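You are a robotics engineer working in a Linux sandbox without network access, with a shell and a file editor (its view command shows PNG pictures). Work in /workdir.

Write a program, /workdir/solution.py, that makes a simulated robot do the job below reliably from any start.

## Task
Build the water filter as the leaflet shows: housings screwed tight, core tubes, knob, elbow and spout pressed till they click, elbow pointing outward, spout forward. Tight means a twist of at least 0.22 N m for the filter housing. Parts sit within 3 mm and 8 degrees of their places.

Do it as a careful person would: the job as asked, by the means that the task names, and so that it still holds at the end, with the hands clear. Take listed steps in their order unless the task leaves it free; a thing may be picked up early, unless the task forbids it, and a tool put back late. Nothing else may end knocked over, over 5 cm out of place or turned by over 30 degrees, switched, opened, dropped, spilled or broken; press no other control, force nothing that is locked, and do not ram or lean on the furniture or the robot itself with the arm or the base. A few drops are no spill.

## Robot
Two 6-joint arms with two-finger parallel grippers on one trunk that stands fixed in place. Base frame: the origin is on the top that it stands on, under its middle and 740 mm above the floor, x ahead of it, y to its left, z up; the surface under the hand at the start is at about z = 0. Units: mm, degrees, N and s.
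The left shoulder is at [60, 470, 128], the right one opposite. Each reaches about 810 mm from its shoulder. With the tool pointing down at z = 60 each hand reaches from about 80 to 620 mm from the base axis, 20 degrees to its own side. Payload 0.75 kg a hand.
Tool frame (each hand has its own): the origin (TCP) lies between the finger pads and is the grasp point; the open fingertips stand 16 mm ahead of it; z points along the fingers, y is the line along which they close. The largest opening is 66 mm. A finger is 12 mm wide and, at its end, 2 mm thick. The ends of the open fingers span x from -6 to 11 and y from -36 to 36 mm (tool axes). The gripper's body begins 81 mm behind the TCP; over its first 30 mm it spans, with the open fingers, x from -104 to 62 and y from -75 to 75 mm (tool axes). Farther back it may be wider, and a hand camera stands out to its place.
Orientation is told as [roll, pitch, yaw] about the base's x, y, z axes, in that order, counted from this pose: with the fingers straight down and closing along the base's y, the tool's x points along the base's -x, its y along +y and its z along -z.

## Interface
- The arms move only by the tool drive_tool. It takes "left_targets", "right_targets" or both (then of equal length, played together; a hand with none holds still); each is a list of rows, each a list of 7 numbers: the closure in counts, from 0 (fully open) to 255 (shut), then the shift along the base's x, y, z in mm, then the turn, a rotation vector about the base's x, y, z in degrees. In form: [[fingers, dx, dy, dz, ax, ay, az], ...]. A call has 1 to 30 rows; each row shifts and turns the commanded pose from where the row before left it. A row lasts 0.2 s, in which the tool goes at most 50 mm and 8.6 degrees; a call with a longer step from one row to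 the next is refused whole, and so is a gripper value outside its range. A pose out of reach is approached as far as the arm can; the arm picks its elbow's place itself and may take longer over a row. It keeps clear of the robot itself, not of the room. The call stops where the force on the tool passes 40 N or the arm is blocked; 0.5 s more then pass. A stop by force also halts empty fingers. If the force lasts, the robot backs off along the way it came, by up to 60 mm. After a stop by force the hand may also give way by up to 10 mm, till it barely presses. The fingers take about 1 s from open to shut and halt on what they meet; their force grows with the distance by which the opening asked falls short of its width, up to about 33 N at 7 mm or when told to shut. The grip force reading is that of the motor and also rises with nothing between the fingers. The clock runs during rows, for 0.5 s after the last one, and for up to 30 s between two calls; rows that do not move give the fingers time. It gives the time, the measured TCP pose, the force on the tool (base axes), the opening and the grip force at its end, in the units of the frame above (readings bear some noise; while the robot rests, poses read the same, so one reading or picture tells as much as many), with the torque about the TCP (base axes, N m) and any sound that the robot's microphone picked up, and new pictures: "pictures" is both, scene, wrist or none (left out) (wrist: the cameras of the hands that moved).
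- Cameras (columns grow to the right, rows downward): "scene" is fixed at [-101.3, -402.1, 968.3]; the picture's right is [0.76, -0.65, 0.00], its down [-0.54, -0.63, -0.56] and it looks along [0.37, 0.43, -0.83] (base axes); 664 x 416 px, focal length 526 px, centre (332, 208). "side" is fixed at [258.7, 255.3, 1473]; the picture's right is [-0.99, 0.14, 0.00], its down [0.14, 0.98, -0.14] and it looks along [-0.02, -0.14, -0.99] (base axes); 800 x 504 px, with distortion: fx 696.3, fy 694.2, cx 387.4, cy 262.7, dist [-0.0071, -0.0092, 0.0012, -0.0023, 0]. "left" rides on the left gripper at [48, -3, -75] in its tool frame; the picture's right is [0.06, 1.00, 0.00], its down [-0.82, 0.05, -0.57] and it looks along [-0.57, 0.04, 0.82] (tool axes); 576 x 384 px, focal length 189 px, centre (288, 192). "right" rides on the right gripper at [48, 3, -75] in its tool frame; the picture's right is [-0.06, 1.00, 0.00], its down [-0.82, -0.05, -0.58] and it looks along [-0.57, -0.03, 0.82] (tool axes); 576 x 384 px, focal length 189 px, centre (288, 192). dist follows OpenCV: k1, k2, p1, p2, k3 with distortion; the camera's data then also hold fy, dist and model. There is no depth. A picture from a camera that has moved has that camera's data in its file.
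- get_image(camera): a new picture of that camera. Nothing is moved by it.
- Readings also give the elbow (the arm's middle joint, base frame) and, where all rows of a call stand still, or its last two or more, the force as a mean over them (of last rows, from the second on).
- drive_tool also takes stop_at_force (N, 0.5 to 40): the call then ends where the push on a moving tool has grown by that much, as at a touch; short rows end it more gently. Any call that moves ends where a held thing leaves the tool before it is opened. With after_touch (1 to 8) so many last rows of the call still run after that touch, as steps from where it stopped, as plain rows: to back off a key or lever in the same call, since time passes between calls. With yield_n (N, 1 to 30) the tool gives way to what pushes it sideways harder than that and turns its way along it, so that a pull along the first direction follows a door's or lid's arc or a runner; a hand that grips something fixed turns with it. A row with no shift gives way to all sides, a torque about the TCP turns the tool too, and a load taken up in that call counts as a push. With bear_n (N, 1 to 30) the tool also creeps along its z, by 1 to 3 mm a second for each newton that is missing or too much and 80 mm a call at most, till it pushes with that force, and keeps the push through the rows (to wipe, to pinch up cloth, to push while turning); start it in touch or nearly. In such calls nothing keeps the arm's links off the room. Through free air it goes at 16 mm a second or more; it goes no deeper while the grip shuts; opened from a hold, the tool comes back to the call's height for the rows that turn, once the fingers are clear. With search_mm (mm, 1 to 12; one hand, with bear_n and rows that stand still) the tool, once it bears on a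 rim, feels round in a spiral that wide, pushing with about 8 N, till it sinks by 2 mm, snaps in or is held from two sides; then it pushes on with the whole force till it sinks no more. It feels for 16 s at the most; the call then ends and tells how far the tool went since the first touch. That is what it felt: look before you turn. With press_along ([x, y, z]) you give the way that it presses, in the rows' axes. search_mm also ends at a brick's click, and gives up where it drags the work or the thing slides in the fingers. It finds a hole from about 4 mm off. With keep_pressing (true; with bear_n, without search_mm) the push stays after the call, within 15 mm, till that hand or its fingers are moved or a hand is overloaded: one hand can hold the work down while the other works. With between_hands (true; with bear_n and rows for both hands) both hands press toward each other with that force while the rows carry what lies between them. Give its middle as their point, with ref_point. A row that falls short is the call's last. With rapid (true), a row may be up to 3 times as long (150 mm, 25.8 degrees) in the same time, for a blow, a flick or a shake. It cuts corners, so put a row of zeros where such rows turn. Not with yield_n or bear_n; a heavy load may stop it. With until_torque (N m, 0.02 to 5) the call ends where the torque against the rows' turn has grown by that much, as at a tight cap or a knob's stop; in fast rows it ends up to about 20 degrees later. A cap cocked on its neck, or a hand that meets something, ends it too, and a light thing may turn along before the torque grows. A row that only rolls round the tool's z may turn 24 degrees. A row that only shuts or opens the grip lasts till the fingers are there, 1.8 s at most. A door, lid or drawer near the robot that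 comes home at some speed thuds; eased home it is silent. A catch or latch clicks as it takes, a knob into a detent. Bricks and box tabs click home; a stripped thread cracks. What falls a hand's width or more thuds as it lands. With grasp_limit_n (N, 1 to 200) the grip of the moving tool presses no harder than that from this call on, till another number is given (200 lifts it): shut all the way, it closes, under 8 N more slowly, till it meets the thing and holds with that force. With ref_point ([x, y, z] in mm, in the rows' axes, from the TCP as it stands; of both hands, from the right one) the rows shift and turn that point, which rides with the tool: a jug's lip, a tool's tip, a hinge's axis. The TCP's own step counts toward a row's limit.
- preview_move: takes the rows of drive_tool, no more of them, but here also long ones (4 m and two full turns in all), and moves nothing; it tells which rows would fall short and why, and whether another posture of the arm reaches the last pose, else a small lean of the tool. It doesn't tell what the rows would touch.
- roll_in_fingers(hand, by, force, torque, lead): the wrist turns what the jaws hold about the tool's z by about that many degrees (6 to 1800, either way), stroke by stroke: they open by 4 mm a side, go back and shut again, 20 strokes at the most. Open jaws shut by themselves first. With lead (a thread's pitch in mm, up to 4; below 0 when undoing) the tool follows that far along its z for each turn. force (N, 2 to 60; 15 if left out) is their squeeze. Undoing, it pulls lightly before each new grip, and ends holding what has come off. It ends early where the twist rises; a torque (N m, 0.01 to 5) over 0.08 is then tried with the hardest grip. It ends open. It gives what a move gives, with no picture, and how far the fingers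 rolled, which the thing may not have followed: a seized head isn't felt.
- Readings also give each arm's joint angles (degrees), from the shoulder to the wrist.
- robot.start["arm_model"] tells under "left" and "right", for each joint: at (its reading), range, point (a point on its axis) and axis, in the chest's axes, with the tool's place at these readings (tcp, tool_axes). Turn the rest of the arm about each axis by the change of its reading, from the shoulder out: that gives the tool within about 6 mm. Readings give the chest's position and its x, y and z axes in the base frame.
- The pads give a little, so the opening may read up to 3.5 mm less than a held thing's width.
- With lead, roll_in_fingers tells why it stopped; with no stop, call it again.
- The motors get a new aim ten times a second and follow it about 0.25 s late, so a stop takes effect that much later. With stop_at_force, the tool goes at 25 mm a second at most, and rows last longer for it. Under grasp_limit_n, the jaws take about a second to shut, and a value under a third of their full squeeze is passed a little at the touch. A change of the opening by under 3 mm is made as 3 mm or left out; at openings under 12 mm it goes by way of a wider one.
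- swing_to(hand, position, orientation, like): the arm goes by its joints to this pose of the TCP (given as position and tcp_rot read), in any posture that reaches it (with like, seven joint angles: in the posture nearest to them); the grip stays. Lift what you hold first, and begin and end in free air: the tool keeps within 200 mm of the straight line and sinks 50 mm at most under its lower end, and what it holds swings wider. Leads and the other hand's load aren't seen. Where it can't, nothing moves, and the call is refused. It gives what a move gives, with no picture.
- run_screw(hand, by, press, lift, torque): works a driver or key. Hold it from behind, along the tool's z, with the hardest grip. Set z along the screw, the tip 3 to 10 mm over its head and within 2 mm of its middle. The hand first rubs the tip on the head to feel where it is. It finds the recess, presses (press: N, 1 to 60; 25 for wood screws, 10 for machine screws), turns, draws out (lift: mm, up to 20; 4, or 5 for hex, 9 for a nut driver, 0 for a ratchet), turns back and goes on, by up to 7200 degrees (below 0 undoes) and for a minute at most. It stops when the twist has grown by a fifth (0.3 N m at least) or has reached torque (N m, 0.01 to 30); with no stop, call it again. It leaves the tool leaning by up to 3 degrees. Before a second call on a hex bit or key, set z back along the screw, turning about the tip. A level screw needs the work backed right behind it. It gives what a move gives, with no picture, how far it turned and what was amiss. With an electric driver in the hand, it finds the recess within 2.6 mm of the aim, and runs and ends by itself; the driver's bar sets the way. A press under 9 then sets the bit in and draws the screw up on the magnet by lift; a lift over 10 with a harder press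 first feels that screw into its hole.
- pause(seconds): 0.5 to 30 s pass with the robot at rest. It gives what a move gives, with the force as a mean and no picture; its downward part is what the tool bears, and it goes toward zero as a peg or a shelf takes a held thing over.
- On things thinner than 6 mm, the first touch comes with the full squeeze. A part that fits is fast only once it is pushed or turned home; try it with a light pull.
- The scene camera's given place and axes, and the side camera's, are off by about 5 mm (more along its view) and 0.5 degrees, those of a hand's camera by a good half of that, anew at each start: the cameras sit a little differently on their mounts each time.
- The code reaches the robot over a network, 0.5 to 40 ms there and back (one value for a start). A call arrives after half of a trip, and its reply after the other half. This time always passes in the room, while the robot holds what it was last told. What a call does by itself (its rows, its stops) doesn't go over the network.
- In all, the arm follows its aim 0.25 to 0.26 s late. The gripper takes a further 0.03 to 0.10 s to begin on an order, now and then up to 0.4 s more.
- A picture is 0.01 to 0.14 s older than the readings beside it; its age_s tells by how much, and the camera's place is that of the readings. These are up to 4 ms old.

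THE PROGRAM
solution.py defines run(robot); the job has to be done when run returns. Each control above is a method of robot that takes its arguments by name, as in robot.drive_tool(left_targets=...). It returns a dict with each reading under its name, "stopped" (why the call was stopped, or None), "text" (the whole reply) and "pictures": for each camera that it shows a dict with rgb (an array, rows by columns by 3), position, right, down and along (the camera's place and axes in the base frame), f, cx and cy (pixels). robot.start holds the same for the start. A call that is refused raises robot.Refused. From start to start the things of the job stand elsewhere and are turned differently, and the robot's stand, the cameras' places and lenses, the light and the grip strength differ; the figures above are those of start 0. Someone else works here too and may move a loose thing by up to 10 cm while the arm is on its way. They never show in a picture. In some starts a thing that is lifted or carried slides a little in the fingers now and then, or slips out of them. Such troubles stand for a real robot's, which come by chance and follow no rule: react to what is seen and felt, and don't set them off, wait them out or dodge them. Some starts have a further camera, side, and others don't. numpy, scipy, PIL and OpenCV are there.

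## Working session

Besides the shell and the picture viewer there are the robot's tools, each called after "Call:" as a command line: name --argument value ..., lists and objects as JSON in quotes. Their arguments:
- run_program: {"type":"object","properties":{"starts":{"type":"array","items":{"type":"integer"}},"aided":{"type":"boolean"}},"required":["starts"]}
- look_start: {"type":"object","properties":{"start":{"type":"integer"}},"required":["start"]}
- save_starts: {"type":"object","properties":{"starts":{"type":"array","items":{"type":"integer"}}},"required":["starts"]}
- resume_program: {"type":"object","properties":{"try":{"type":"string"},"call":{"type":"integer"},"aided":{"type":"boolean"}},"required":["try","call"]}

Start 0 reads:
t: 0.0
left_position: [323.1, 266.1, 245.7]
left_tcp_rot: [0.3, 0.4, -0.1]
left_contact_force: [-1.2, 0.8, 1.3]
left_wrist_torque: [0.07, 0.02, 0.03]
left_width: 66.0
left_gripper_force: 0.0
left_joint angles: [37.8, -4.6, 0.0, 92.0, 0.0, 93.2, 37.7]
left_elbow: [88.1, 448.0, 432.1]
right_position: [352.8, -35.9, 219.5]
right_tcp_rot: [-0.7, 0.5, 0.1]
right_contact_force: [1.3, 1.0, 1.2]
right_wrist_torque: [-0.03, 0.03, -0.01]
right_width: 66.0
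right_gripper_force: 0.0
right_joint angles: [56.0, 43.3, 0.0, 24.4, 0.1, 113.1, 55.8]
right_elbow: [199.0, -264.2, 306.0]
chest position: [0.1, -0.0, 128.0]
chest axes: [[1.0, 0.0, 0.0], [0.0, 1.0, 0.0], [0.0, 0.0, 1.0]]
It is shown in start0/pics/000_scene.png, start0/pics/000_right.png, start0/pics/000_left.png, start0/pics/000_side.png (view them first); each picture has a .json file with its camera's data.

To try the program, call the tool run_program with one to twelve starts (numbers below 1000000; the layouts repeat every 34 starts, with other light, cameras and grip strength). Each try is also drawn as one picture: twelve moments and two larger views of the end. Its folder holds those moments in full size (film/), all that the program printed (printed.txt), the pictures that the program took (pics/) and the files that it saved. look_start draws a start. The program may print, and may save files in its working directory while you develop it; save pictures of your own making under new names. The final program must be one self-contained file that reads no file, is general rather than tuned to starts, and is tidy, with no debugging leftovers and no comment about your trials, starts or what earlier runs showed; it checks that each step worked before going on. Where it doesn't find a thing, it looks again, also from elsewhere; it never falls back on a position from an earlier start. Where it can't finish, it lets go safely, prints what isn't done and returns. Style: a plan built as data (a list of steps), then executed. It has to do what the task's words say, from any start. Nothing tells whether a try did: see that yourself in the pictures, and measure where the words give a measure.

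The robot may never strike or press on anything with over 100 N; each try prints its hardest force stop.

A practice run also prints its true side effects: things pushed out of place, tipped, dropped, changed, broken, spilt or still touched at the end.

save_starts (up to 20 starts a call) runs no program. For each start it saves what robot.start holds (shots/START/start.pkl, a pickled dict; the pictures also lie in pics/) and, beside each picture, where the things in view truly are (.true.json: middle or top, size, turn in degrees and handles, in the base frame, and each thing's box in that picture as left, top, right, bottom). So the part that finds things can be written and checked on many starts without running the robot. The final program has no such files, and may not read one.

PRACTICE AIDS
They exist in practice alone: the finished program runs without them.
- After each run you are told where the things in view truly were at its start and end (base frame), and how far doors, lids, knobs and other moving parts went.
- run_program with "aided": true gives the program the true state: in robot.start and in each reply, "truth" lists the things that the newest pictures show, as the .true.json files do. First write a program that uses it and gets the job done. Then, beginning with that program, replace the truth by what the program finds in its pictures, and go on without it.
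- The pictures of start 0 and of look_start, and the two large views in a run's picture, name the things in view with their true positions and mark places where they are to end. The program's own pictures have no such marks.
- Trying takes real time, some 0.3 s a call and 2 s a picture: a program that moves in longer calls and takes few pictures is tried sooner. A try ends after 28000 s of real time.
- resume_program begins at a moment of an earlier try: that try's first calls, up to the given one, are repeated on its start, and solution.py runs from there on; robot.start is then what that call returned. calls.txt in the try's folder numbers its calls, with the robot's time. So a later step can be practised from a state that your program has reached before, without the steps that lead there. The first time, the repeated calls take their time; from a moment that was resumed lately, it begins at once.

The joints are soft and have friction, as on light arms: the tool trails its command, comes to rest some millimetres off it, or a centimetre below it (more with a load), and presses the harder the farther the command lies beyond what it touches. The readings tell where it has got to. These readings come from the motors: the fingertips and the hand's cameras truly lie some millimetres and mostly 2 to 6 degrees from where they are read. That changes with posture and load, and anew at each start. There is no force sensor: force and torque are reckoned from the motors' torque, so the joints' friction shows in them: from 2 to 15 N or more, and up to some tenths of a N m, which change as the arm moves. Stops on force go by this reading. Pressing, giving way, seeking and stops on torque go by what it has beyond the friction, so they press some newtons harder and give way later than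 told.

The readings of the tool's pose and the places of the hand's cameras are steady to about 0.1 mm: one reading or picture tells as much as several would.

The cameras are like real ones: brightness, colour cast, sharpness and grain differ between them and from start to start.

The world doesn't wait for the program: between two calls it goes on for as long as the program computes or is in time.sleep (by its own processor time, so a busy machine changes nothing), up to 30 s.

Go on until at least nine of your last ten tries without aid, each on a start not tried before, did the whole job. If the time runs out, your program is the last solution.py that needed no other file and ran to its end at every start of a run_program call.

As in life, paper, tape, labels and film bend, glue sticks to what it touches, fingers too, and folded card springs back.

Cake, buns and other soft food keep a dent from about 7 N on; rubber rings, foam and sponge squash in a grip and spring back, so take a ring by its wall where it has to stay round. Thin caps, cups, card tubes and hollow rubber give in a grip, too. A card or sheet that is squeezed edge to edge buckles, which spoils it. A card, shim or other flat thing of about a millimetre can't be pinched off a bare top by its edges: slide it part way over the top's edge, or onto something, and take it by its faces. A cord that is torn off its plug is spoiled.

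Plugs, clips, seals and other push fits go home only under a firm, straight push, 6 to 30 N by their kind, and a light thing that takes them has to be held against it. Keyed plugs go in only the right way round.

```bash
cd /workdir; ls -laR . | head -60; cat start0/pics/*.json; nproc; free -g; python3 -V; python3 -c "import cv2, numpy, scipy; print(cv2.__version__, numpy.__version__, scipy.__version__)"
```

```text
.:
total 16
drwxr-xr-x  4 agent agent 4096 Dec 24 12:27 .
drwxr-xr-x 22 root  root  4096 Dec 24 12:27 ..
drwxr-xr-x  2 agent agent 4096 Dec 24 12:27 pics
drwxr-xr-x  3 agent agent 4096 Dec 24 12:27 start0

./pics:
total 8
drwxr-xr-x 2 agent agent 4096 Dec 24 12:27 .
drwxr-xr-x 4 agent agent 4096 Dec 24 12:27 ..

./start0:
total 12
drwxr-xr-x 3 agent agent 4096 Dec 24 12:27 .
drwxr-xr-x 4 agent agent 4096 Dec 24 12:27 ..
drwxr-xr-x 2 agent agent 4096 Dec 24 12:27 pics

./start0/pics:
total 1556
drwxr-xr-x 2 agent agent   4096 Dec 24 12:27 .
drwxr-xr-x 3 agent agent   4096 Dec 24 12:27 ..
-rw-r--r-- 1 agent agent    194 Jan  1  1970 000_left.json
-rw-r--r-- 1 agent agent 354465 Jan  1  1970 000_left.png
-rw-r--r-- 1 agent agent    195 Jan  1  1970 000_right.json
-rw-r--r-- 1 agent agent 312706 Jan  1  1970 000_right.png
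-rw-r--r-- 1 agent agent    197 Jan  1  1970 000_scene.json
-rw-r--r-- 1 agent agent 426009 Jan  1  1970 000_scene.png
-rw-r--r-- 1 agent agent    275 Jan  1  1970 000_side.json
-rw-r--r-- 1 agent agent 464321 Jan  1  1970 000_side.png
{"position": [275.6, 263.5, 321.9], "right": [-0.0589, 0.9983, 0.007], "down": [0.8219, 0.0445, 0.5679], "along": [0.5666, 0.0392, -0.8231], "f": 188.6, "cx": 288.0, "cy": 192.0, "age_s": 0.034}{"position": [305.7, -31.7, 294.8], "right": [0.0568, 0.9983, -0.0119], "down": [0.8226, -0.0401, 0.5671], "along": [0.5657, -0.042, -0.8236], "f": 188.6, "cx": 288.0, "cy": 192.0, "age_s": 0.04}{"position": [-101.3, -402.1, 968.3], "right": [0.7599, -0.6501, 0.0], "down": [-0.5375, -0.6283, -0.5625], "along": [0.3657, 0.4274, -0.8268], "f": 526.5, "cx": 332.0, "cy": 208.0, "age_s": 0.031}{"position": [258.7, 255.3, 1473.0], "right": [-0.9897, 0.143, 0.0], "down": [0.1416, 0.9801, -0.1389], "along": [-0.0199, -0.1374, -0.9903], "f": 696.3, "cx": 387.4, "cy": 262.7, "fy": 694.2, "dist": [-0.0071, -0.0092, 0.0012, -0.0023, 0], "model": "radial", "age_s": 0.037}2
               total        used        free      shared  buff/cache   available
Mem:               3           0           3           0           0           3
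Swap:              0           0           0
Python 3.13.15
4.12.0 2.3.5 1.16.1
```

View /workdir/start0/pics/000_scene.png

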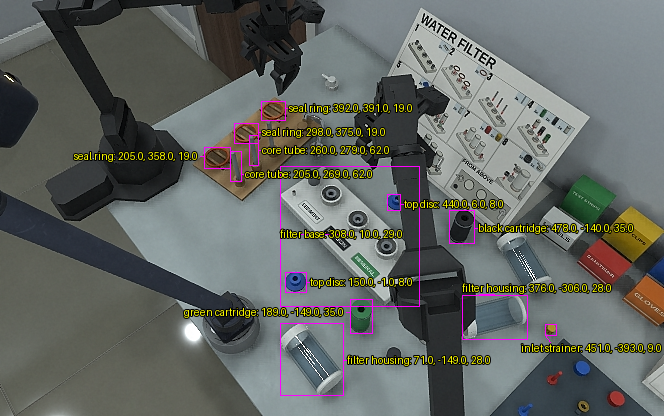

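View /workdir/start0/pics/000_side.png

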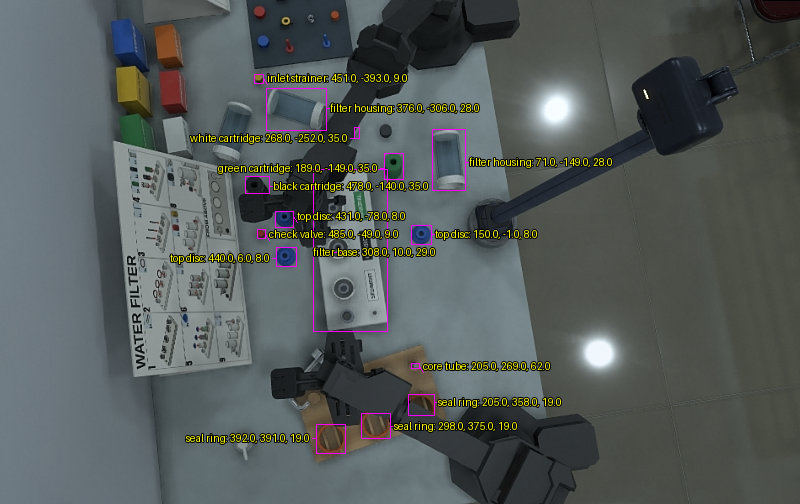

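View /workdir/start0/pics/000_left.png

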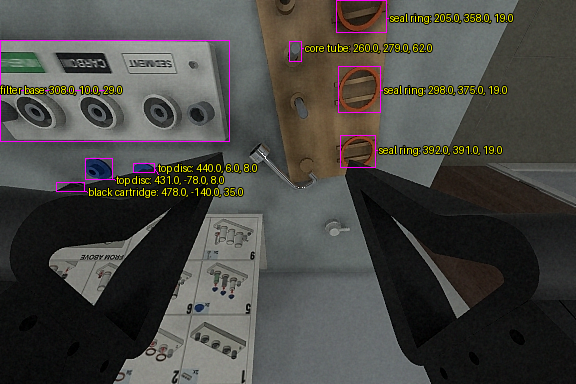

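View /workdir/start0/pics/000_right.png

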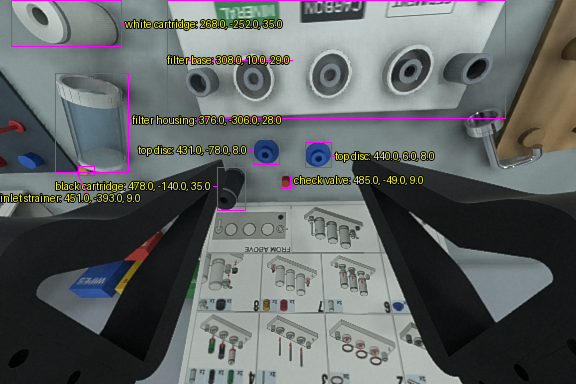

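Call:
save_starts --starts '[0,1,2,3,4,5,6,7,8,9,10,11,12,13,14,15,16,17,18,19]'

```text
shots/0: start.pkl, pics/000_scene.true.json, pics/000_right.true.json, pics/000_left.true.json, pics/000_side.true.json
shots/1: start.pkl, pics/000_scene.true.json, pics/000_right.true.json, pics/000_left.true.json, pics/000_side.true.json
shots/2: start.pkl, pics/000_scene.true.json, pics/000_right.true.json, pics/000_left.true.json, pics/000_side.true.json
shots/3: start.pkl, pics/000_scene.true.json, pics/000_right.true.json, pics/000_left.true.json, pics/000_side.true.json
shots/4: start.pkl, pics/000_scene.true.json, pics/000_right.true.json, pics/000_left.true.json, pics/000_side.true.json
shots/5: start.pkl, pics/000_scene.true.json, pics/000_right.true.json, pics/000_left.true.json, pics/000_side.true.json
shots/6: start.pkl, pics/000_scene.true.json, pics/000_right.true.json, pics/000_left.true.json, pics/000_side.true.json
shots/7: start.pkl, pics/000_scene.true.json, pics/000_right.true.json, pics/000_left.true.json, pics/000_side.true.json
shots/8: start.pkl, pics/000_scene.true.json, pics/000_right.true.json, pics/000_left.true.json, pics/000_side.true.json
shots/9: start.pkl, pics/000_scene.true.json, pics/000_right.true.json, pics/000_left.true.json, pics/000_side.true.json
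shots/10: start.pkl, pics/000_scene.true.json, pics/000_right.true.json, pics/000_left.true.json, pics/000_side.true.json
shots/11: start.pkl, pics/000_scene.true.json, pics/000_right.true.json, pics/000_left.true.json, pics/000_side.true.json
shots/12: start.pkl, pics/000_scene.true.json, pics/000_right.true.json, pics/000_left.true.json, pics/000_side.true.json
shots/13: start.pkl, pics/000_scene.true.json, pics/000_right.true.json, pics/000_left.true.json, pics/000_side.true.json
shots/14: start.pkl, pics/000_scene.true.json, pics/000_right.true.json, pics/000_left.true.json, pics/000_side.true.json
shots/15: start.pkl, pics/000_scene.true.json, pics/000_right.true.json, pics/000_left.true.json, pics/000_side.true.json
shots/16: start.pkl, pics/000_scene.true.json, pics/000_right.true.json, pics/000_left.true.json, pics/000_side.true.json
shots/17: start.pkl, pics/000_scene.true.json, pics/000_right.true.json, pics/000_left.true.json, pics/000_side.true.json
shots/18: start.pkl, pics/000_scene.true.json, pics/000_right.true.json, pics/000_left.true.json, pics/000_side.true.json
shots/19: start.pkl, pics/000_scene.true.json, pics/000_right.true.json, pics/000_left.true.json, pics/000_side.true.json
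```

```bash
cd /workdir; ls -R shots | head -40; pip list 2>/dev/null
```

```text
shots:
0
1
10
11
12
13
14
15
16
17
18
19
2
3
4
5
6
7
8
9

shots/0:
pics
start.pkl

shots/0/pics:
000_left.json
000_left.png
000_left.true.json
000_right.json
000_right.png
000_right.true.json
000_scene.json
000_scene.png
000_scene.true.json
000_side.json
000_side.png
000_side.true.json
```

Call:
save_starts --starts '[20,21,22,23,24,25,26,27,28,29,30,31,32,33]'

```text
shots/20: start.pkl, pics/000_scene.true.json, pics/000_right.true.json, pics/000_left.true.json, pics/000_side.true.json
shots/21: start.pkl, pics/000_scene.true.json, pics/000_right.true.json, pics/000_left.true.json, pics/000_side.true.json
shots/22: start.pkl, pics/000_scene.true.json, pics/000_right.true.json, pics/000_left.true.json, pics/000_side.true.json
shots/23: start.pkl, pics/000_scene.true.json, pics/000_right.true.json, pics/000_left.true.json, pics/000_side.true.json
shots/24: start.pkl, pics/000_scene.true.json, pics/000_right.true.json, pics/000_left.true.json, pics/000_side.true.json
shots/25: start.pkl, pics/000_scene.true.json, pics/000_right.true.json, pics/000_left.true.json, pics/000_side.true.json
shots/26: start.pkl, pics/000_scene.true.json, pics/000_right.true.json, pics/000_left.true.json, pics/000_side.true.json
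shots/27: start.pkl, pics/000_scene.true.json, pics/000_right.true.json, pics/000_left.true.json, pics/000_side.true.json
shots/28: start.pkl, pics/000_scene.true.json, pics/000_right.true.json, pics/000_left.true.json, pics/000_side.true.json
shots/29: start.pkl, pics/000_scene.true.json, pics/000_right.true.json, pics/000_left.true.json, pics/000_side.true.json
shots/30: start.pkl, pics/000_scene.true.json, pics/000_right.true.json, pics/000_left.true.json, pics/000_side.true.json
shots/31: start.pkl, pics/000_scene.true.json, pics/000_right.true.json, pics/000_left.true.json, pics/000_side.true.json
shots/32: start.pkl, pics/000_scene.true.json, pics/000_right.true.json, pics/000_left.true.json, pics/000_side.true.json
shots/33: start.pkl, pics/000_scene.true.json, pics/000_right.true.json, pics/000_left.true.json, pics/000_side.true.json
```

```bash
cd /workdir; cat shots/0/pics/000_scene.true.json; echo; python3 -c "
import pickle
d=pickle.load(open('shots/0/start.pkl','rb'))
for k,v in d.items():
    if k=='pictures':
        for c,p in v.items(): print(c,{a:(b if a!='rgb' else b.shape) for a,b in p.items()})
    else: print(k,':',v)
"
```

```text
{"time_s": 0.0, "things": [{"name": "filter base", "centre": [308.0, 10.0, 29.0], "size": [330.0, 125.0, 58.0], "yaw": -90.0, "tilt": 0, "foot_top_z": [0.0, 58.0], "box": [280, 166, 419, 306]}, {"name": "seal ring", "centre": [205.0, 358.0, 19.0], "size": [58.0, 58.0, 5.0], "yaw": -80.0, "tilt": 0, "foot_top_z": [16.0, 21.0], "box": [204, 147, 230, 168]}, {"name": "white cartridge", "centre": [268.0, -252.0, 35.0], "size": [37.0, 37.0, 70.0], "yaw": 70.0, "tilt": 0, "foot_top_z": [0.0, 70.0]}, {"name": "top disc", "centre": [431.0, -78.0, 8.0], "size": [42.0, 42.0, 16.0], "yaw": -8.0, "tilt": 0, "foot_top_z": [0.0, 16.0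]}, {"name": "seal ring", "centre": [298.0, 375.0, 19.0], "size": [58.0, 58.0, 5.0], "yaw": -80.0, "tilt": 0, "foot_top_z": [16.0, 21.0], "box": [234, 123, 258, 143]}, {"name": "black cartridge", "centre": [478.0, -140.0, 35.0], "size": [37.0, 37.0, 70.0], "yaw": 0.0, "tilt": 0, "foot_top_z": [0.0, 70.0], "box": [449, 210, 474, 243]}, {"name": "top disc", "centre": [150.0, -1.0, 8.0], "size": [42.0, 42.0, 16.0], "yaw": 37.0, "tilt": 0, "foot_top_z": [0.0, 16.0], "box": [285, 272, 306, 292]}, {"name": "seal ring", "centre": [392.0, 391.0, 19.0], "size": [58.0, 58.0, 5.0], "yaw": -80.0, "tilt": 0, "foot_top_z": [16.0, 21.0], "box": [261, 101, 285, 120]}, {"name": "green cartridge", "centre": [189.0, -149.0, 35.0], "size": [37.0, 37.0, 70.0], "yaw": 152.0, "tilt": 0, "foot_top_z": [0.0, 70.0], "box": [350, 299, 372, 333]}, {"name": "top disc", "centre": [440.0, 6.0, 8.0], "size": [42.0, 42.0, 16.0], "yaw": 3.0, "tilt": 0, "foot_top_z": [0.0, 16.0], "box": [387, 194, 400, 210]}, {"name": "inlet strainer", "centre": [451.0, -393.0, 9.0], "size": [16.0, 16.0, 18.0], "yaw": -61.0, "tilt": 0, "foot_top_z": [0.0, 18.0], "box": [545, 324, 556, 335]}, {"name": "check valve", "centre": [485.0, -49.0, 9.0], "size": [16.0, 16.0, 18.0], "yaw": 33.0, "tilt": 0, "foot_top_z": [0.0, 18.0]}, {"name": "core tube", "centre": [205.0, 269.0, 62.0], "size": [10.0, 10.0, 108.0], "yaw": -80.0, "tilt": 0, "foot_top_z": [8.0, 116.0], "box": [230, 151, 241, 181]}, {"name": "filter housing", "centre": [71.0, -149.0, 28.0], "size": [57.0, 57.0, 116.0], "yaw": -92.0, "tilt": 90, "foot_top_z": [0.0, 57.0], "box": [280, 323, 343, 395]}, {"name": "core tube", "centre": [260.0, 279.0, 62.0], "size": [10.0, 10.0, 108.0], "yaw": -80.0, "tilt": 0, "foot_top_z": [8.0, 116.0], "box": [249, 135, 258, 165]}, {"name":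 "filter housing", "centre": [376.0, -306.0, 28.0], "size": [57.0, 57.0, 116.0], "yaw": -26.0, "tilt": 90, "foot_top_z": [0.0, 57.0], "box": [462, 295, 527, 339]}]}
stopped : None
text : t: 0.0
left_position: [323.1, 266.1, 245.7]
left_tcp_rot: [0.3, 0.4, -0.1]
left_contact_force: [-1.2, 0.8, 1.3]
left_wrist_torque: [0.07, 0.02, 0.03]
left_width: 66.0
left_gripper_force: 0.0
left_joint angles: [37.8, -4.6, 0.0, 92.0, 0.0, 93.2, 37.7]
left_elbow: [88.1, 448.0, 432.1]
right_position: [352.8, -35.9, 219.5]
right_tcp_rot: [-0.7, 0.5, 0.1]
right_contact_force: [1.3, 1.0, 1.2]
right_wrist_torque: [-0.03, 0.03, -0.01]
right_width: 66.0
right_gripper_force: 0.0
right_joint angles: [56.0, 43.3, 0.0, 24.4, 0.1, 113.1, 55.8]
right_elbow: [199.0, -264.2, 306.0]
chest position: [0.1, -0.0, 128.0]
chest axes: [[1.0, 0.0, 0.0], [0.0, 1.0, 0.0], [0.0, 0.0, 1.0]]
t : 0.0
left_position : [323.1, 266.1, 245.7]
left_tcp_rot : [0.3, 0.4, -0.1]
left_contact_force : [-1.2, 0.8, 1.3]
left_wrist_torque : [0.07, 0.02, 0.03]
left_width : 66.0
left_gripper_force : 0.0
left_joint angles : [37.8, -4.6, 0.0, 92.0, 0.0, 93.2, 37.7]
left_elbow : [88.1, 448.0, 432.1]
right_position : [352.8, -35.9, 219.5]
right_tcp_rot : [-0.7, 0.5, 0.1]
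right_contact_force : [1.3, 1.0, 1.2]
right_wrist_torque : [-0.03, 0.03, -0.01]
right_width : 66.0
right_gripper_force : 0.0
right_joint angles : [56.0, 43.3, 0.0, 24.4, 0.1, 113.1, 55.8]
right_elbow : [199.0, -264.2, 306.0]
chest position : [0.1, -0.0, 128.0]
chest axes : [[1.0, 0.0, 0.0], [0.0, 1.0, 0.0], [0.0, 0.0, 1.0]]
scene {'position': array([-101.3, -402.1,  968.3]), 'right': array([ 0.7599, -0.6501,  0.    ]), 'down': array([-0.5375, -0.6283, -0.5625]), 'along': array([ 0.3657,  0.4274, -0.8268]), 'f': 526.5, 'cx': 332.0, 'cy': 208.0, 'age_s': 0.031, 'rgb': (416, 664, 3)}
right {'position': array([305.7, -31.7, 294.8]), 'right': array([ 0.0568,  0.9983, -0.0119]), 'down': array([ 0.8226, -0.0401,  0.5671]), 'along': array([ 0.5657, -0.042 , -0.8236]), 'f': 188.6, 'cx': 288.0, 'cy': 192.0, 'age_s': 0.04, 'rgb': (384, 576, 3)}
left {'position': array([275.6, 263.5, 321.9]), 'right': array([-0.0589,  0.9983,  0.007 ]), 'down': array([0.8219, 0.0445, 0.5679]), 'along': array([ 0.5666,  0.0392, -0.8231]), 'f': 188.6, 'cx': 288.0, 'cy': 192.0, 'age_s': 0.034, 'rgb': (384, 576, 3)}
side {'position': array([ 258.7,  255.3, 1473. ]), 'right': array([-0.9897,  0.143 ,  0.    ]), 'down': array([ 0.1416,  0.9801, -0.1389]), 'along': array([-0.0199, -0.1374, -0.9903]), 'f': 696.3, 'cx': 387.4, 'cy': 262.7, 'fy': 694.2, 'dist': array([-0.0071, -0.0092,  0.0012, -0.0023,  0.    ]), 'model': 'radial', 'age_s': 0.037, 'rgb': (504, 800, 3)}
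arm_model : {'left': {'at': [37.79, -4.63, 0.0, 92.04, 0.02, 93.17, 37.68], 'range': [[-175.0, 175.0], [-104.0, 70.0], [0.0, 0.0], [2.0, 178.0], [-175.0, 175.0], [-105.0, 126.0], [-175.0, 175.0]], 'point': [[60.0, 470.0, -48.0], [60.0, 470.0, 0.0], [60.0, 470.0, 0.0], [87.8, 448.5, 303.9], [245.7, 326.0, 312.9], [324.6, 264.8, 317.5], [323.7, 265.5, 212.7]], 'axis': [[0.0, 0.0, -1.0], [0.6128, 0.7903, 0.0], [0.0, 0.0, 0.0], [0.6128, 0.7903, 0.0], [-0.7895, 0.6121, -0.0453], [0.6128, 0.7903, -0.0003], [0.0082, -0.0059, 0.9999]], 'slides': [False, False, False, False, False, False, False], 'tcp': [323.0, 266.0, 117.7], 'tool_axes': [[-1.0, 0.001, 0.0074], [0.0011, 1.0, 0.0059], [-0.0074, 0.0059, -1.0]]}, 'right': {'at': [56.0, 43.28, 0.0, 24.45, 0.06, 113.15, 55.84], 'range': [[-175.0, 175.0], [-104.0, 70.0], [0.0, 0.0], [2.0, 178.0], [-175.0, 175.0], [-105.0, 126.0], [-175.0, 175.0]], 'point': [[60.0, -470.0, -48.0], [60.0, -470.0, 0.0], [60.0, -470.0, 0.0], [199.2, -263.5, 177.6], [302.7, -110.1, 253.4], [354.5, -33.4, 291.3], [353.5, -34.6, 186.6]], 'axis': [[0.0, 0.0, 1.0], [-0.8291, 0.5591, 0.0], [0.0, 0.0, 0.0], [-0.8291, 0.5591, 0.0], [0.5174, 0.7672, 0.3789], [-0.8293, 0.5588, 0.001], [-0.0094, -0.0122, -0.9999]], 'slides': [False, False, False, False, False, False, False], 'tcp': [352.7, -35.8, 91.6], 'tool_axes': [[-1.0, -0.0024, 0.0086], [-0.0025, 0.9999, -0.0121], [-0.0086, -0.0122, -0.9999]]}}
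```

```bash
cd /workdir; cat > truth.py <<'E'
import json,glob,sys,pickle
def things(s):
    out={}
    for f in sorted(glob.glob(f'shots/{s}/pics/*.true.json')):
        d=json.load(open(f))
        for t in d['things']:
            k=(t['name'],tuple(t['centre']))
            out.setdefault(k,t)
    return sorted(out.values(),key=lambda t:(t['name'],t['centre']))
if __name__=='__main__':
    for s in sys.argv[1:]:
        d=pickle.load(open(f'shots/{s}/start.pkl','rb'))
        print('==',s,[k for k in d if k in('scene','side','left','right')], d['left_position'],d['right_position'],d['scene']['position'],d['scene']['f'])
        for t in things(s):
            print('  ',{k:v for k,v in t.items() if k!='box'})
E
python3 truth.py 0 1 2 3
```

```text
Traceback (most recent call last):
  File "/workdir/truth.py", line 13, in <module>
    print('==',s,[k for k in d if k in('scene','side','left','right')], d['left_position'],d['right_position'],d['scene']['position'],d['scene']['f'])
                                                                                                               ~^^^^^^^^^
KeyError: 'scene'
```

```bash
cd /workdir; mkdir -p v; python3 -c "
import pickle,cv2,numpy as np
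ims=[]
for s in range(34):
    d=pickle.load(open(f'shots/{s}/start.pkl','rb'))
    im=d['scene']['rgb'][:,:,::-1].copy()
    print(s,im.shape,'side' in d, d['scene']['position'],d['scene']['along'],d['scene']['f'],d['left']['f'],d['right']['f'],d['left']['rgb'].shape,d['chest position'])
    cv2.putText(im,str(s),(5,25),0,0.9,(0,255,255),2)
    ims.append(im)
for k in range(0,34,6):
    g=ims[k:k+6]
    while len(g)<6: g.append(g[0]*0)
    cv2.imwrite(f'v/scenes{k}.png',np.vstack([np.hstack(g[i:i+2]) for i in (0,2,4)]))
"
```

```text
Traceback (most recent call last):
  File "<string>", line 6, in <module>
    im=d['scene']['rgb'][:,:,::-1].copy()
       ~^^^^^^^^^
KeyError: 'scene'
```

```bash
cd /workdir; sed -i "s/print('==',s.*/P=d['pictures'];print('==',s,list(P),d['left_position'],d['right_position'],P['scene']['position'],P['scene']['f'])/" truth.py; python3 truth.py 0 1 2 3
```

```text
== 0 ['scene', 'right', 'left', 'side'] [323.1, 266.1, 245.7] [352.8, -35.9, 219.5] [-101.3 -402.1  968.3] 526.5
   {'name': 'black cartridge', 'centre': [478.0, -140.0, 35.0], 'size': [37.0, 37.0, 70.0], 'yaw': 0.0, 'tilt': 0, 'foot_top_z': [0.0, 70.0]}
   {'name': 'check valve', 'centre': [485.0, -49.0, 9.0], 'size': [16.0, 16.0, 18.0], 'yaw': 33.0, 'tilt': 0, 'foot_top_z': [0.0, 18.0]}
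   {'name': 'core tube', 'centre': [205.0, 269.0, 62.0], 'size': [10.0, 10.0, 108.0], 'yaw': -80.0, 'tilt': 0, 'foot_top_z': [8.0, 116.0]}
   {'name': 'core tube', 'centre': [260.0, 279.0, 62.0], 'size': [10.0, 10.0, 108.0], 'yaw': -80.0, 'tilt': 0, 'foot_top_z': [8.0, 116.0]}
   {'name': 'filter base', 'centre': [308.0, 10.0, 29.0], 'size': [330.0, 125.0, 58.0], 'yaw': -90.0, 'tilt': 0, 'foot_top_z': [0.0, 58.0]}
   {'name': 'filter housing', 'centre': [71.0, -149.0, 28.0], 'size': [57.0, 57.0, 116.0], 'yaw': -92.0, 'tilt': 90, 'foot_top_z': [0.0, 57.0]}
   {'name': 'filter housing', 'centre': [376.0, -306.0, 28.0], 'size': [57.0, 57.0, 116.0], 'yaw': -26.0, 'tilt': 90, 'foot_top_z': [0.0, 57.0]}
   {'name': 'green cartridge', 'centre': [189.0, -149.0, 35.0], 'size': [37.0, 37.0, 70.0], 'yaw': 152.0, 'tilt': 0, 'foot_top_z': [0.0, 70.0]}
   {'name': 'inlet strainer', 'centre': [451.0, -393.0, 9.0], 'size': [16.0, 16.0, 18.0], 'yaw': -61.0, 'tilt': 0, 'foot_top_z': [0.0, 18.0]}
   {'name': 'seal ring', 'centre': [205.0, 358.0, 19.0], 'size': [58.0, 58.0, 5.0], 'yaw': -80.0, 'tilt': 0, 'foot_top_z': [16.0, 21.0]}
   {'name': 'seal ring', 'centre': [298.0, 375.0, 19.0], 'size': [58.0, 58.0, 5.0], 'yaw': -80.0, 'tilt': 0, 'foot_top_z': [16.0, 21.0]}
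   {'name': 'seal ring', 'centre': [392.0, 391.0, 19.0], 'size': [58.0, 58.0, 5.0], 'yaw': -80.0, 'tilt': 0, 'foot_top_z': [16.0, 21.0]}
   {'name': 'top disc', 'centre': [150.0, -1.0, 8.0], 'size': [42.0, 42.0, 16.0], 'yaw': 37.0, 'tilt': 0, 'foot_top_z': [0.0, 16.0]}
   {'name': 'top disc', 'centre': [431.0, -78.0, 8.0], 'size': [42.0, 42.0, 16.0], 'yaw': -8.0, 'tilt': 0, 'foot_top_z': [0.0, 16.0]}
   {'name': 'top disc', 'centre': [440.0, 6.0, 8.0], 'size': [42.0, 42.0, 16.0], 'yaw': 3.0, 'tilt': 0, 'foot_top_z': [0.0, 16.0]}
   {'name': 'white cartridge', 'centre': [268.0, -252.0, 35.0], 'size': [37.0, 37.0, 70.0], 'yaw': 70.0, 'tilt': 0, 'foot_top_z': [0.0, 70.0]}
== 1 ['scene', 'right', 'left', 'side'] [410.4, 427.0, 277.1] [289.8, -2.6, 219.7] [-196.  -616.7 1213.6] 571.5
   {'name': 'black cartridge', 'centre': [292.0, -140.0, 35.0], 'size': [37.0, 37.0, 70.0], 'yaw': 172.0, 'tilt': 0, 'foot_top_z': [0.0, 70.0]}
   {'name': 'check valve', 'centre': [426.0, -84.0, 9.0], 'size': [16.0, 16.0, 18.0], 'yaw': -67.0, 'tilt': 0, 'foot_top_z': [0.0, 18.0]}
   {'name': 'core tube', 'centre': [231.0, 310.0, 62.0], 'size': [10.0, 10.0, 108.0], 'yaw': -82.0, 'tilt': 0, 'foot_top_z': [8.0, 116.0]}
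   {'name': 'core tube', 'centre': [286.0, 317.0, 62.0], 'size': [10.0, 10.0, 108.0], 'yaw': -82.0, 'tilt': 0, 'foot_top_z': [8.0, 116.0]}
   {'name': 'filter base', 'centre': [322.0, 69.0, 29.0], 'size': [330.0, 125.0, 58.0], 'yaw': -85.0, 'tilt': 0, 'foot_top_z': [0.0, 58.0]}
   {'name': 'filter housing', 'centre': [141.0, -204.0, 28.0], 'size': [57.0, 57.0, 116.0], 'yaw': -177.0, 'tilt': 90, 'foot_top_z': [0.0, 57.0]}
   {'name': 'filter housing', 'centre': [357.0, -229.0, 28.0], 'size': [57.0, 57.0, 116.0], 'yaw': 88.0, 'tilt': 90, 'foot_top_z': [0.0, 57.0]}
   {'name': 'green cartridge', 'centre': [102.0, 23.0, 35.0], 'size': [37.0, 37.0, 70.0], 'yaw': -105.0, 'tilt': 0, 'foot_top_z': [0.0, 70.0]}
   {'name': 'inlet strainer', 'centre': [217.0, -66.0, 9.0], 'size': [16.0, 16.0, 18.0], 'yaw': -86.0, 'tilt': 0, 'foot_top_z': [0.0, 18.0]}
   {'name': 'seal ring', 'centre': [234.0, 398.0, 19.0], 'size': [58.0, 58.0, 5.0], 'yaw': -82.0, 'tilt': 0, 'foot_top_z': [16.0, 21.0]}
   {'name': 'seal ring', 'centre': [328.0, 411.0, 19.0], 'size': [58.0, 58.0, 5.0], 'yaw': -82.0, 'tilt': 0, 'foot_top_z': [16.0, 21.0]}
   {'name': 'seal ring', 'centre': [422.0, 423.0, 19.0], 'size': [58.0, 58.0, 5.0], 'yaw': -82.0, 'tilt': 0, 'foot_top_z': [16.0, 21.0]}
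   {'name': 'top disc', 'centre': [112.0, 156.0, 8.0], 'size': [42.0, 42.0, 16.0], 'yaw': -80.0, 'tilt': 0, 'foot_top_z': [0.0, 16.0]}
   {'name': 'top disc', 'centre': [472.0, -21.0, 8.0], 'size': [42.0, 42.0, 16.0], 'yaw': -135.0, 'tilt': 0, 'foot_top_z': [0.0, 16.0]}
   {'name': 'top disc', 'centre': [475.0, 92.0, 8.0], 'size': [42.0, 42.0, 16.0], 'yaw': -173.0, 'tilt': 0, 'foot_top_z': [0.0, 16.0]}
   {'name': 'white cartridge', 'centre': [178.0, 39.0, 35.0], 'size': [37.0, 37.0, 70.0], 'yaw': 36.0, 'tilt': 0, 'foot_top_z': [0.0, 70.0]}
== 2 ['scene', 'right', 'left', 'side'] [332.2, 255.1, 271.5] [350.5, -48.7, 220.1] [-253.6 -503.9 1189.2] 571.5
   {'name': 'black cartridge', 'centre': [438.0, -363.0, 35.0], 'size': [37.0, 37.0, 70.0], 'yaw': 57.0, 'tilt': 0, 'foot_top_z': [0.0, 70.0]}
   {'name': 'check valve', 'centre': [224.0, -185.0, 9.0], 'size': [16.0, 16.0, 18.0], 'yaw': 159.0, 'tilt': 0, 'foot_top_z': [0.0, 18.0]}
   {'name': 'core tube', 'centre': [263.0, 245.0, 62.0], 'size': [10.0, 10.0, 108.0], 'yaw': -90.0, 'tilt': 0, 'foot_top_z': [8.0, 116.0]}
   {'name': 'core tube', 'centre': [318.0, 245.0, 62.0], 'size': [10.0, 10.0, 108.0], 'yaw': -90.0, 'tilt': 0, 'foot_top_z': [8.0, 116.0]}
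   {'name': 'filter base', 'centre': [308.0, 10.0, 29.0], 'size': [330.0, 125.0, 58.0], 'yaw': -90.0, 'tilt': 0, 'foot_top_z': [0.0, 58.0]}
   {'name': 'filter housing', 'centre': [178.0, -348.0, 28.0], 'size': [57.0, 57.0, 116.0], 'yaw': 132.0, 'tilt': 90, 'foot_top_z': [0.0, 57.0]}
   {'name': 'filter housing', 'centre': [349.0, -264.0, 28.0], 'size': [57.0, 57.0, 116.0], 'yaw': 98.0, 'tilt': 90, 'foot_top_z': [0.0, 57.0]}
   {'name': 'green cartridge', 'centre': [486.0, -274.0, 35.0], 'size': [37.0, 37.0, 70.0], 'yaw': 163.0, 'tilt': 0, 'foot_top_z': [0.0, 70.0]}
   {'name': 'inlet strainer', 'centre': [364.0, -385.0, 9.0], 'size': [16.0, 16.0, 18.0], 'yaw': -155.0, 'tilt': 0, 'foot_top_z': [0.0, 18.0]}
   {'name': 'seal ring', 'centre': [278.0, 332.0, 19.0], 'size': [58.0, 58.0, 5.0], 'yaw': -90.0, 'tilt': 0, 'foot_top_z': [16.0, 21.0]}
   {'name': 'seal ring', 'centre': [373.0, 332.0, 19.0], 'size': [58.0, 58.0, 5.0], 'yaw': -90.0, 'tilt': 0, 'foot_top_z': [16.0, 21.0]}
   {'name': 'seal ring', 'centre': [468.0, 332.0, 19.0], 'size': [58.0, 58.0, 5.0], 'yaw': -90.0, 'tilt': 0, 'foot_top_z': [16.0, 21.0]}
   {'name': 'top disc', 'centre': [185.0, -13.0, 8.0], 'size': [42.0, 42.0, 16.0], 'yaw': 28.0, 'tilt': 0, 'foot_top_z': [0.0, 16.0]}
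   {'name': 'top disc', 'centre': [416.0, 71.0, 8.0], 'size': [42.0, 42.0, 16.0], 'yaw': -17.0, 'tilt': 0, 'foot_top_z': [0.0, 16.0]}
   {'name': 'top disc', 'centre': [586.0, 259.0, 8.0], 'size': [42.0, 42.0, 16.0], 'yaw': -104.0, 'tilt': 0, 'foot_top_z': [0.0, 16.0]}
   {'name': 'white cartridge', 'centre': [108.0, -163.0, 35.0], 'size': [37.0, 37.0, 70.0], 'yaw': -164.0, 'tilt': 0, 'foot_top_z': [0.0, 70.0]}
== 3 ['scene', 'right', 'left', 'side'] [332.4, 301.3, 253.0] [289.9, -11.8, 220.5] [625.4 497.1 912.5] 466.7
   {'name': 'black cartridge', 'centre': [184.0, -90.0, 35.0], 'size': [37.0, 37.0, 70.0], 'yaw': 109.0, 'tilt': 0, 'foot_top_z': [0.0, 70.0]}
   {'name': 'check valve', 'centre': [503.0, 150.0, 9.0], 'size': [16.0, 16.0, 18.0], 'yaw': -79.0, 'tilt': 0, 'foot_top_z': [0.0, 18.0]}
   {'name': 'core tube', 'centre': [263.0, 245.0, 62.0], 'size': [10.0, 10.0, 108.0], 'yaw': -90.0, 'tilt': 0, 'foot_top_z': [8.0, 116.0]}
   {'name': 'core tube', 'centre': [318.0, 245.0, 62.0], 'size': [10.0, 10.0, 108.0], 'yaw': -90.0, 'tilt': 0, 'foot_top_z': [8.0, 116.0]}
   {'name': 'filter base', 'centre': [299.0, 13.0, 29.0], 'size': [330.0, 125.0, 58.0], 'yaw': -90.0, 'tilt': 0, 'foot_top_z': [0.0, 58.0]}
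   {'name': 'filter housing', 'centre': [175.0, -281.0, 28.0], 'size': [57.0, 57.0, 116.0], 'yaw': 178.0, 'tilt': 90, 'foot_top_z': [0.0, 57.0]}
   {'name': 'filter housing', 'centre': [299.0, -275.0, 28.0], 'size': [57.0, 57.0, 116.0], 'yaw': -87.0, 'tilt': 90, 'foot_top_z': [0.0, 57.0]}
   {'name': 'green cartridge', 'centre': [127.0, 0.0, 35.0], 'size': [37.0, 37.0, 70.0], 'yaw': 146.0, 'tilt': 0, 'foot_top_z': [0.0, 70.0]}
   {'name': 'inlet strainer', 'centre': [543.0, -245.0, 9.0], 'size': [16.0, 16.0, 18.0], 'yaw': 57.0, 'tilt': 0, 'foot_top_z': [0.0, 18.0]}
   {'name': 'seal ring', 'centre': [278.0, 332.0, 19.0], 'size': [58.0, 58.0, 5.0], 'yaw': -90.0, 'tilt': 0, 'foot_top_z': [16.0, 21.0]}
   {'name': 'seal ring', 'centre': [373.0, 332.0, 19.0], 'size': [58.0, 58.0, 5.0], 'yaw': -90.0, 'tilt': 0, 'foot_top_z': [16.0, 21.0]}
   {'name': 'seal ring', 'centre': [468.0, 332.0, 19.0], 'size': [58.0, 58.0, 5.0], 'yaw': -90.0, 'tilt': 0, 'foot_top_z': [16.0, 21.0]}
   {'name': 'top disc', 'centre': [122.0, 348.0, 8.0], 'size': [42.0, 42.0, 16.0], 'yaw': -21.0, 'tilt': 0, 'foot_top_z': [0.0, 16.0]}
   {'name': 'top disc', 'centre': [433.0, 105.0, 8.0], 'size': [42.0, 42.0, 16.0], 'yaw': -44.0, 'tilt': 0, 'foot_top_z': [0.0, 16.0]}
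   {'name': 'top disc', 'centre': [435.0, -129.0, 8.0], 'size': [42.0, 42.0, 16.0], 'yaw': 180.0, 'tilt': 0, 'foot_top_z': [0.0, 16.0]}
   {'name': 'white cartridge', 'centre': [182.0, -358.0, 35.0], 'size': [37.0, 37.0, 70.0], 'yaw': 137.0, 'tilt': 0, 'foot_top_z': [0.0, 70.0]}
```

```bash
cd /workdir; mkdir -p v; python3 -c "
import pickle,cv2,numpy as np
ims=[]
for s in range(34):
    D=pickle.load(open(f'shots/{s}/start.pkl','rb'));d=D['pictures']
    im=d['scene']['rgb'][:,:,::-1].copy()
    print(s,im.shape,'side' in d, d['scene']['position'],d['scene']['along'],d['scene']['f'],d['left']['f'],d['right']['f'],d['left']['rgb'].shape,D['chest position'],D['arm_model']['left']['point'][1],D['left_position'],D['right_position'])
    cv2.putText(im,str(s),(5,25),0,0.9,(0,255,255),2)
    ims.append(cv2.resize(im,(664,416)))
for k in range(0,34,6):
    g=ims[k:k+6]
    while len(g)<6: g.append(g[0]*0)
    cv2.imwrite(f'v/scenes{k}.png',np.vstack([np.hstack(g[i:i+2]) for i in (0,2,4)]))
"
```

```text
0 (416, 664, 3) True [-101.3 -402.1  968.3] [ 0.3657  0.4274 -0.8268] 526.5 188.6 188.6 (384, 576, 3) [0.1, -0.0, 128.0] [60.0, 470.0, 0.0] [323.1, 266.1, 245.7] [352.8, -35.9, 219.5]
1 (416, 664, 3) True [-196.  -616.7 1213.6] [ 0.3631  0.4862 -0.7949] 571.5 188.6 188.6 (384, 576, 3) [0.0, -0.2, 128.1] [60.0, 470.0, 0.0] [410.4, 427.0, 277.1] [289.8, -2.6, 219.7]
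2 (416, 664, 3) True [-253.6 -503.9 1189.2] [ 0.3899  0.3655 -0.8452] 571.5 188.6 188.6 (384, 576, 3) [0.0, -0.0, 128.1] [60.0, 470.0, 0.0] [332.2, 255.1, 271.5] [350.5, -48.7, 220.1]
3 (416, 664, 3) True [625.4 497.1 912.5] [-0.3005 -0.4182 -0.8572] 466.7 188.6 188.6 (384, 576, 3) [-0.0, 0.1, 128.0] [60.0, 470.0, 0.0] [332.4, 301.3, 253.0] [289.9, -11.8, 220.5]
4 (416, 664, 3) True [-118.1  423.3  909.7] [ 0.3932 -0.378  -0.8382] 549.3 188.6 188.6 (384, 576, 3) [0.1, 0.1, 127.8] [60.0, 470.0, 0.0] [384.7, 334.3, 250.0] [342.0, -91.0, 220.2]
5 (416, 664, 3) True [507.3 791.8 661.6] [-0.22   -0.7402 -0.6354] 463.8 188.6 188.6 (384, 576, 3) [-0.1, -0.1, 127.9] [60.0, 470.0, 0.0] [308.6, 174.9, 284.6] [282.1, -65.4, 252.6]
6 (416, 664, 3) True [-275.9 -452.8  744. ] [ 0.549   0.5025 -0.6679] 513.2 188.6 188.6 (384, 576, 3) [-0.0, 0.1, 128.2] [60.0, 470.0, 0.0] [360.7, 212.3, 223.4] [344.3, -84.2, 221.0]
7 (416, 664, 3) True [-135.3 -495.2  929.7] [ 0.3784  0.5827 -0.7192] 542.0 188.6 188.6 (384, 576, 3) [0.1, 0.2, 128.0] [60.0, 470.0, 0.0] [394.0, 443.3, 273.0] [396.1, -469.9, 204.2]
8 (416, 664, 3) True [ -66.3 -633.2  816.8] [ 0.3949  0.6428 -0.6565] 544.5 188.6 188.6 (384, 576, 3) [0.1, 0.1, 128.0] [60.0, 470.0, 0.0] [398.4, 450.3, 280.8] [395.8, -470.3, 204.6]
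9 (416, 664, 3) True [-505.8 -709.2  870.3] [ 0.5581  0.5627 -0.6098] 571.5 188.6 188.6 (384, 576, 3) [0.2, 0.1, 128.0] [60.0, 470.0, 0.0] [310.6, 280.7, 261.1] [344.5, -81.6, 220.3]
10 (416, 664, 3) True [-275.3 -547.7  834.1] [ 0.4801  0.5607 -0.6746] 504.1 188.6 188.6 (384, 576, 3) [0.0, 0.1, 127.8] [60.0, 470.0, 0.0] [270.5, 318.8, 344.1] [396.3, -469.6, 204.8]
11 (416, 664, 3) True [253.6 841.7 618. ] [ 0.0595 -0.7768 -0.6269] 570.4 188.6 188.6 (384, 576, 3) [-0.0, -0.1, 127.9] [60.0, 470.0, 0.0] [291.2, 202.0, 302.2] [289.6, -11.1, 219.9]
12 (416, 664, 3) True [ -403.8 -1057.1  1320.3] [ 0.3885  0.6211 -0.6807] 571.5 188.6 188.6 (384, 576, 3) [0.1, 0.0, 127.8] [60.0, 470.0, 0.0] [314.5, 413.4, 306.8] [289.4, -11.1, 220.4]
13 (416, 664, 3) True [ 623.3 -703.9  697.7] [-0.3199  0.6861 -0.6534] 428.6 188.6 188.6 (384, 576, 3) [0.1, 0.0, 127.8] [60.0, 470.0, 0.0] [367.4, 257.0, 258.3] [287.7, -35.7, 265.9]
14 (416, 664, 3) True [ -66.1 -929.7  994.4] [ 0.3019  0.6879 -0.66  ] 571.5 188.6 188.6 (384, 576, 3) [-0.0, 0.0, 127.9] [60.0, 470.0, 0.0] [371.7, 192.7, 220.8] [347.4, -68.7, 220.0]
15 (416, 664, 3) True [-289.7  507.2  710. ] [ 0.6083 -0.4747 -0.6361] 571.5 188.6 188.6 (384, 576, 3) [-0.0, -0.1, 128.1] [60.0, 470.0, 0.0] [411.0, 327.4, 222.2] [285.4, -51.8, 261.5]
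16 (416, 664, 3) True [-141.5 -466.   917.1] [ 0.455   0.4481 -0.7695] 561.0 188.6 188.6 (384, 576, 3) [-0.0, 0.0, 128.3] [60.0, 470.0, 0.0] [290.6, 203.0, 283.1] [397.2, -470.2, 279.4]
17 (416, 664, 3) True [-320.   530.6  695.8] [ 0.6093 -0.4579 -0.6473] 526.1 188.6 188.6 (384, 576, 3) [0.1, 0.0, 128.1] [60.0, 470.0, 0.0] [360.1, 386.6, 270.3] [395.7, -469.9, 204.5]
18 (416, 664, 3) True [-136.9 -796.5 1086.9] [ 0.346   0.5861 -0.7326] 571.5 188.6 188.6 (384, 576, 3) [0.0, -0.1, 128.2] [60.0, 470.0, 0.0] [354.2, 223.3, 221.7] [346.0, -74.9, 220.1]
19 (416, 664, 3) True [-447.5 -770.8 1523.2] [ 0.4166  0.4151 -0.8088] 571.5 188.6 188.6 (384, 576, 3) [-0.2, 0.1, 128.1] [60.0, 470.0, 0.0] [302.0, 185.6, 272.1] [287.8, -35.4, 262.2]
20 (416, 664, 3) True [ -413.5 -1313.8  1062.8] [ 0.404   0.7452 -0.5304] 571.5 188.6 188.6 (384, 576, 3) [0.2, -0.0, 128.1] [60.0, 470.0, 0.0] [328.7, 258.9, 221.8] [289.7, -13.6, 219.8]
21 (416, 664, 3) True [-270.8 -758.4 1029. ] [ 0.3766  0.5867 -0.7169] 571.5 188.6 188.6 (384, 576, 3) [-0.1, -0.2, 128.0] [60.0, 470.0, 0.0] [373.6, 288.9, 245.3] [290.5, -7.0, 219.3]
22 (416, 664, 3) True [ 560.7 1276.6 1206.6] [-0.1575 -0.7161 -0.68  ] 571.5 188.6 188.6 (384, 576, 3) [-0.0, 0.1, 128.0] [60.0, 470.0, 0.0] [298.7, 293.5, 324.8] [353.0, -32.1, 218.7]
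23 (416, 664, 3) True [-321.5  572.3  621. ] [ 0.5629 -0.5887 -0.5801] 571.5 188.6 188.6 (384, 576, 3) [0.0, -0.1, 128.1] [60.0, 470.0, 0.0] [342.8, 240.4, 223.6] [347.6, -68.9, 221.1]
24 (416, 664, 3) True [-334.4 -475.   832.1] [ 0.5226  0.5176 -0.6775] 497.4 188.6 188.6 (384, 576, 3) [0.1, 0.1, 128.1] [60.0, 470.0, 0.0] [341.3, 476.4, 313.4] [396.0, -470.2, 204.6]
25 (416, 664, 3) True [-416.3 -777.9  872.4] [ 0.5537  0.5994 -0.578 ] 571.5 188.6 188.6 (384, 576, 3) [-0.0, 0.2, 128.0] [60.0, 470.0, 0.0] [396.9, 256.2, 223.0] [351.1, -45.5, 220.0]
26 (416, 664, 3) True [560.2 726.2 767.2] [-0.2962 -0.5766 -0.7614] 444.0 188.6 188.6 (384, 576, 3) [-0.1, -0.2, 128.3] [60.0, 470.0, 0.0] [281.1, 215.7, 292.6] [352.9, -33.3, 219.7]
27 (416, 664, 3) True [ -35.4 -707.   702.2] [ 0.3507  0.6906 -0.6326] 481.2 188.6 188.6 (384, 576, 3) [0.1, -0.1, 127.9] [60.0, 470.0, 0.0] [342.7, 240.1, 221.8] [344.3, -81.2, 220.5]
28 (416, 664, 3) True [-199.9 -130.6 1390. ] [ 0.3123  0.1098 -0.9436] 571.5 188.6 188.6 (384, 576, 3) [0.1, -0.0, 127.9] [60.0, 470.0, 0.0] [438.0, 372.4, 222.3] [289.9, -11.9, 220.1]
29 (416, 664, 3) True [ 543.3  970.7 1124.6] [-0.1835 -0.584  -0.7908] 571.5 188.6 188.6 (384, 576, 3) [0.2, 0.0, 127.9] [60.0, 470.0, 0.0] [303.1, 288.3, 285.7] [350.7, -51.1, 219.5]
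30 (416, 664, 3) True [-432.7 -882.5 1394.9] [ 0.4188  0.5159 -0.7473] 571.5 188.6 188.6 (384, 576, 3) [-0.1, 0.1, 128.0] [60.0, 470.0, 0.0] [417.3, 359.0, 223.4] [289.4, -17.7, 221.3]
31 (416, 664, 3) True [-118.8 -520.1  905.8] [ 0.3544  0.5597 -0.7491] 530.6 188.6 188.6 (384, 576, 3) [-0.1, 0.0, 128.1] [60.0, 470.0, 0.0] [284.9, 307.3, 345.4] [396.4, -470.3, 204.5]
32 (416, 664, 3) True [ -26.7 -599.4  794.9] [ 0.365   0.6131 -0.7006] 498.7 188.6 188.6 (384, 576, 3) [-0.2, -0.1, 128.1] [60.0, 470.0, 0.0] [380.6, 314.9, 221.9] [351.7, -41.6, 220.2]
33 (416, 664, 3) True [-226.8 -987.5  879.8] [ 0.4147  0.7124 -0.5661] 571.5 188.6 188.6 (384, 576, 3) [0.1, -0.0, 127.9] [60.0, 470.0, 0.0] [366.1, 202.7, 222.2] [283.7, -60.0, 266.4]
```

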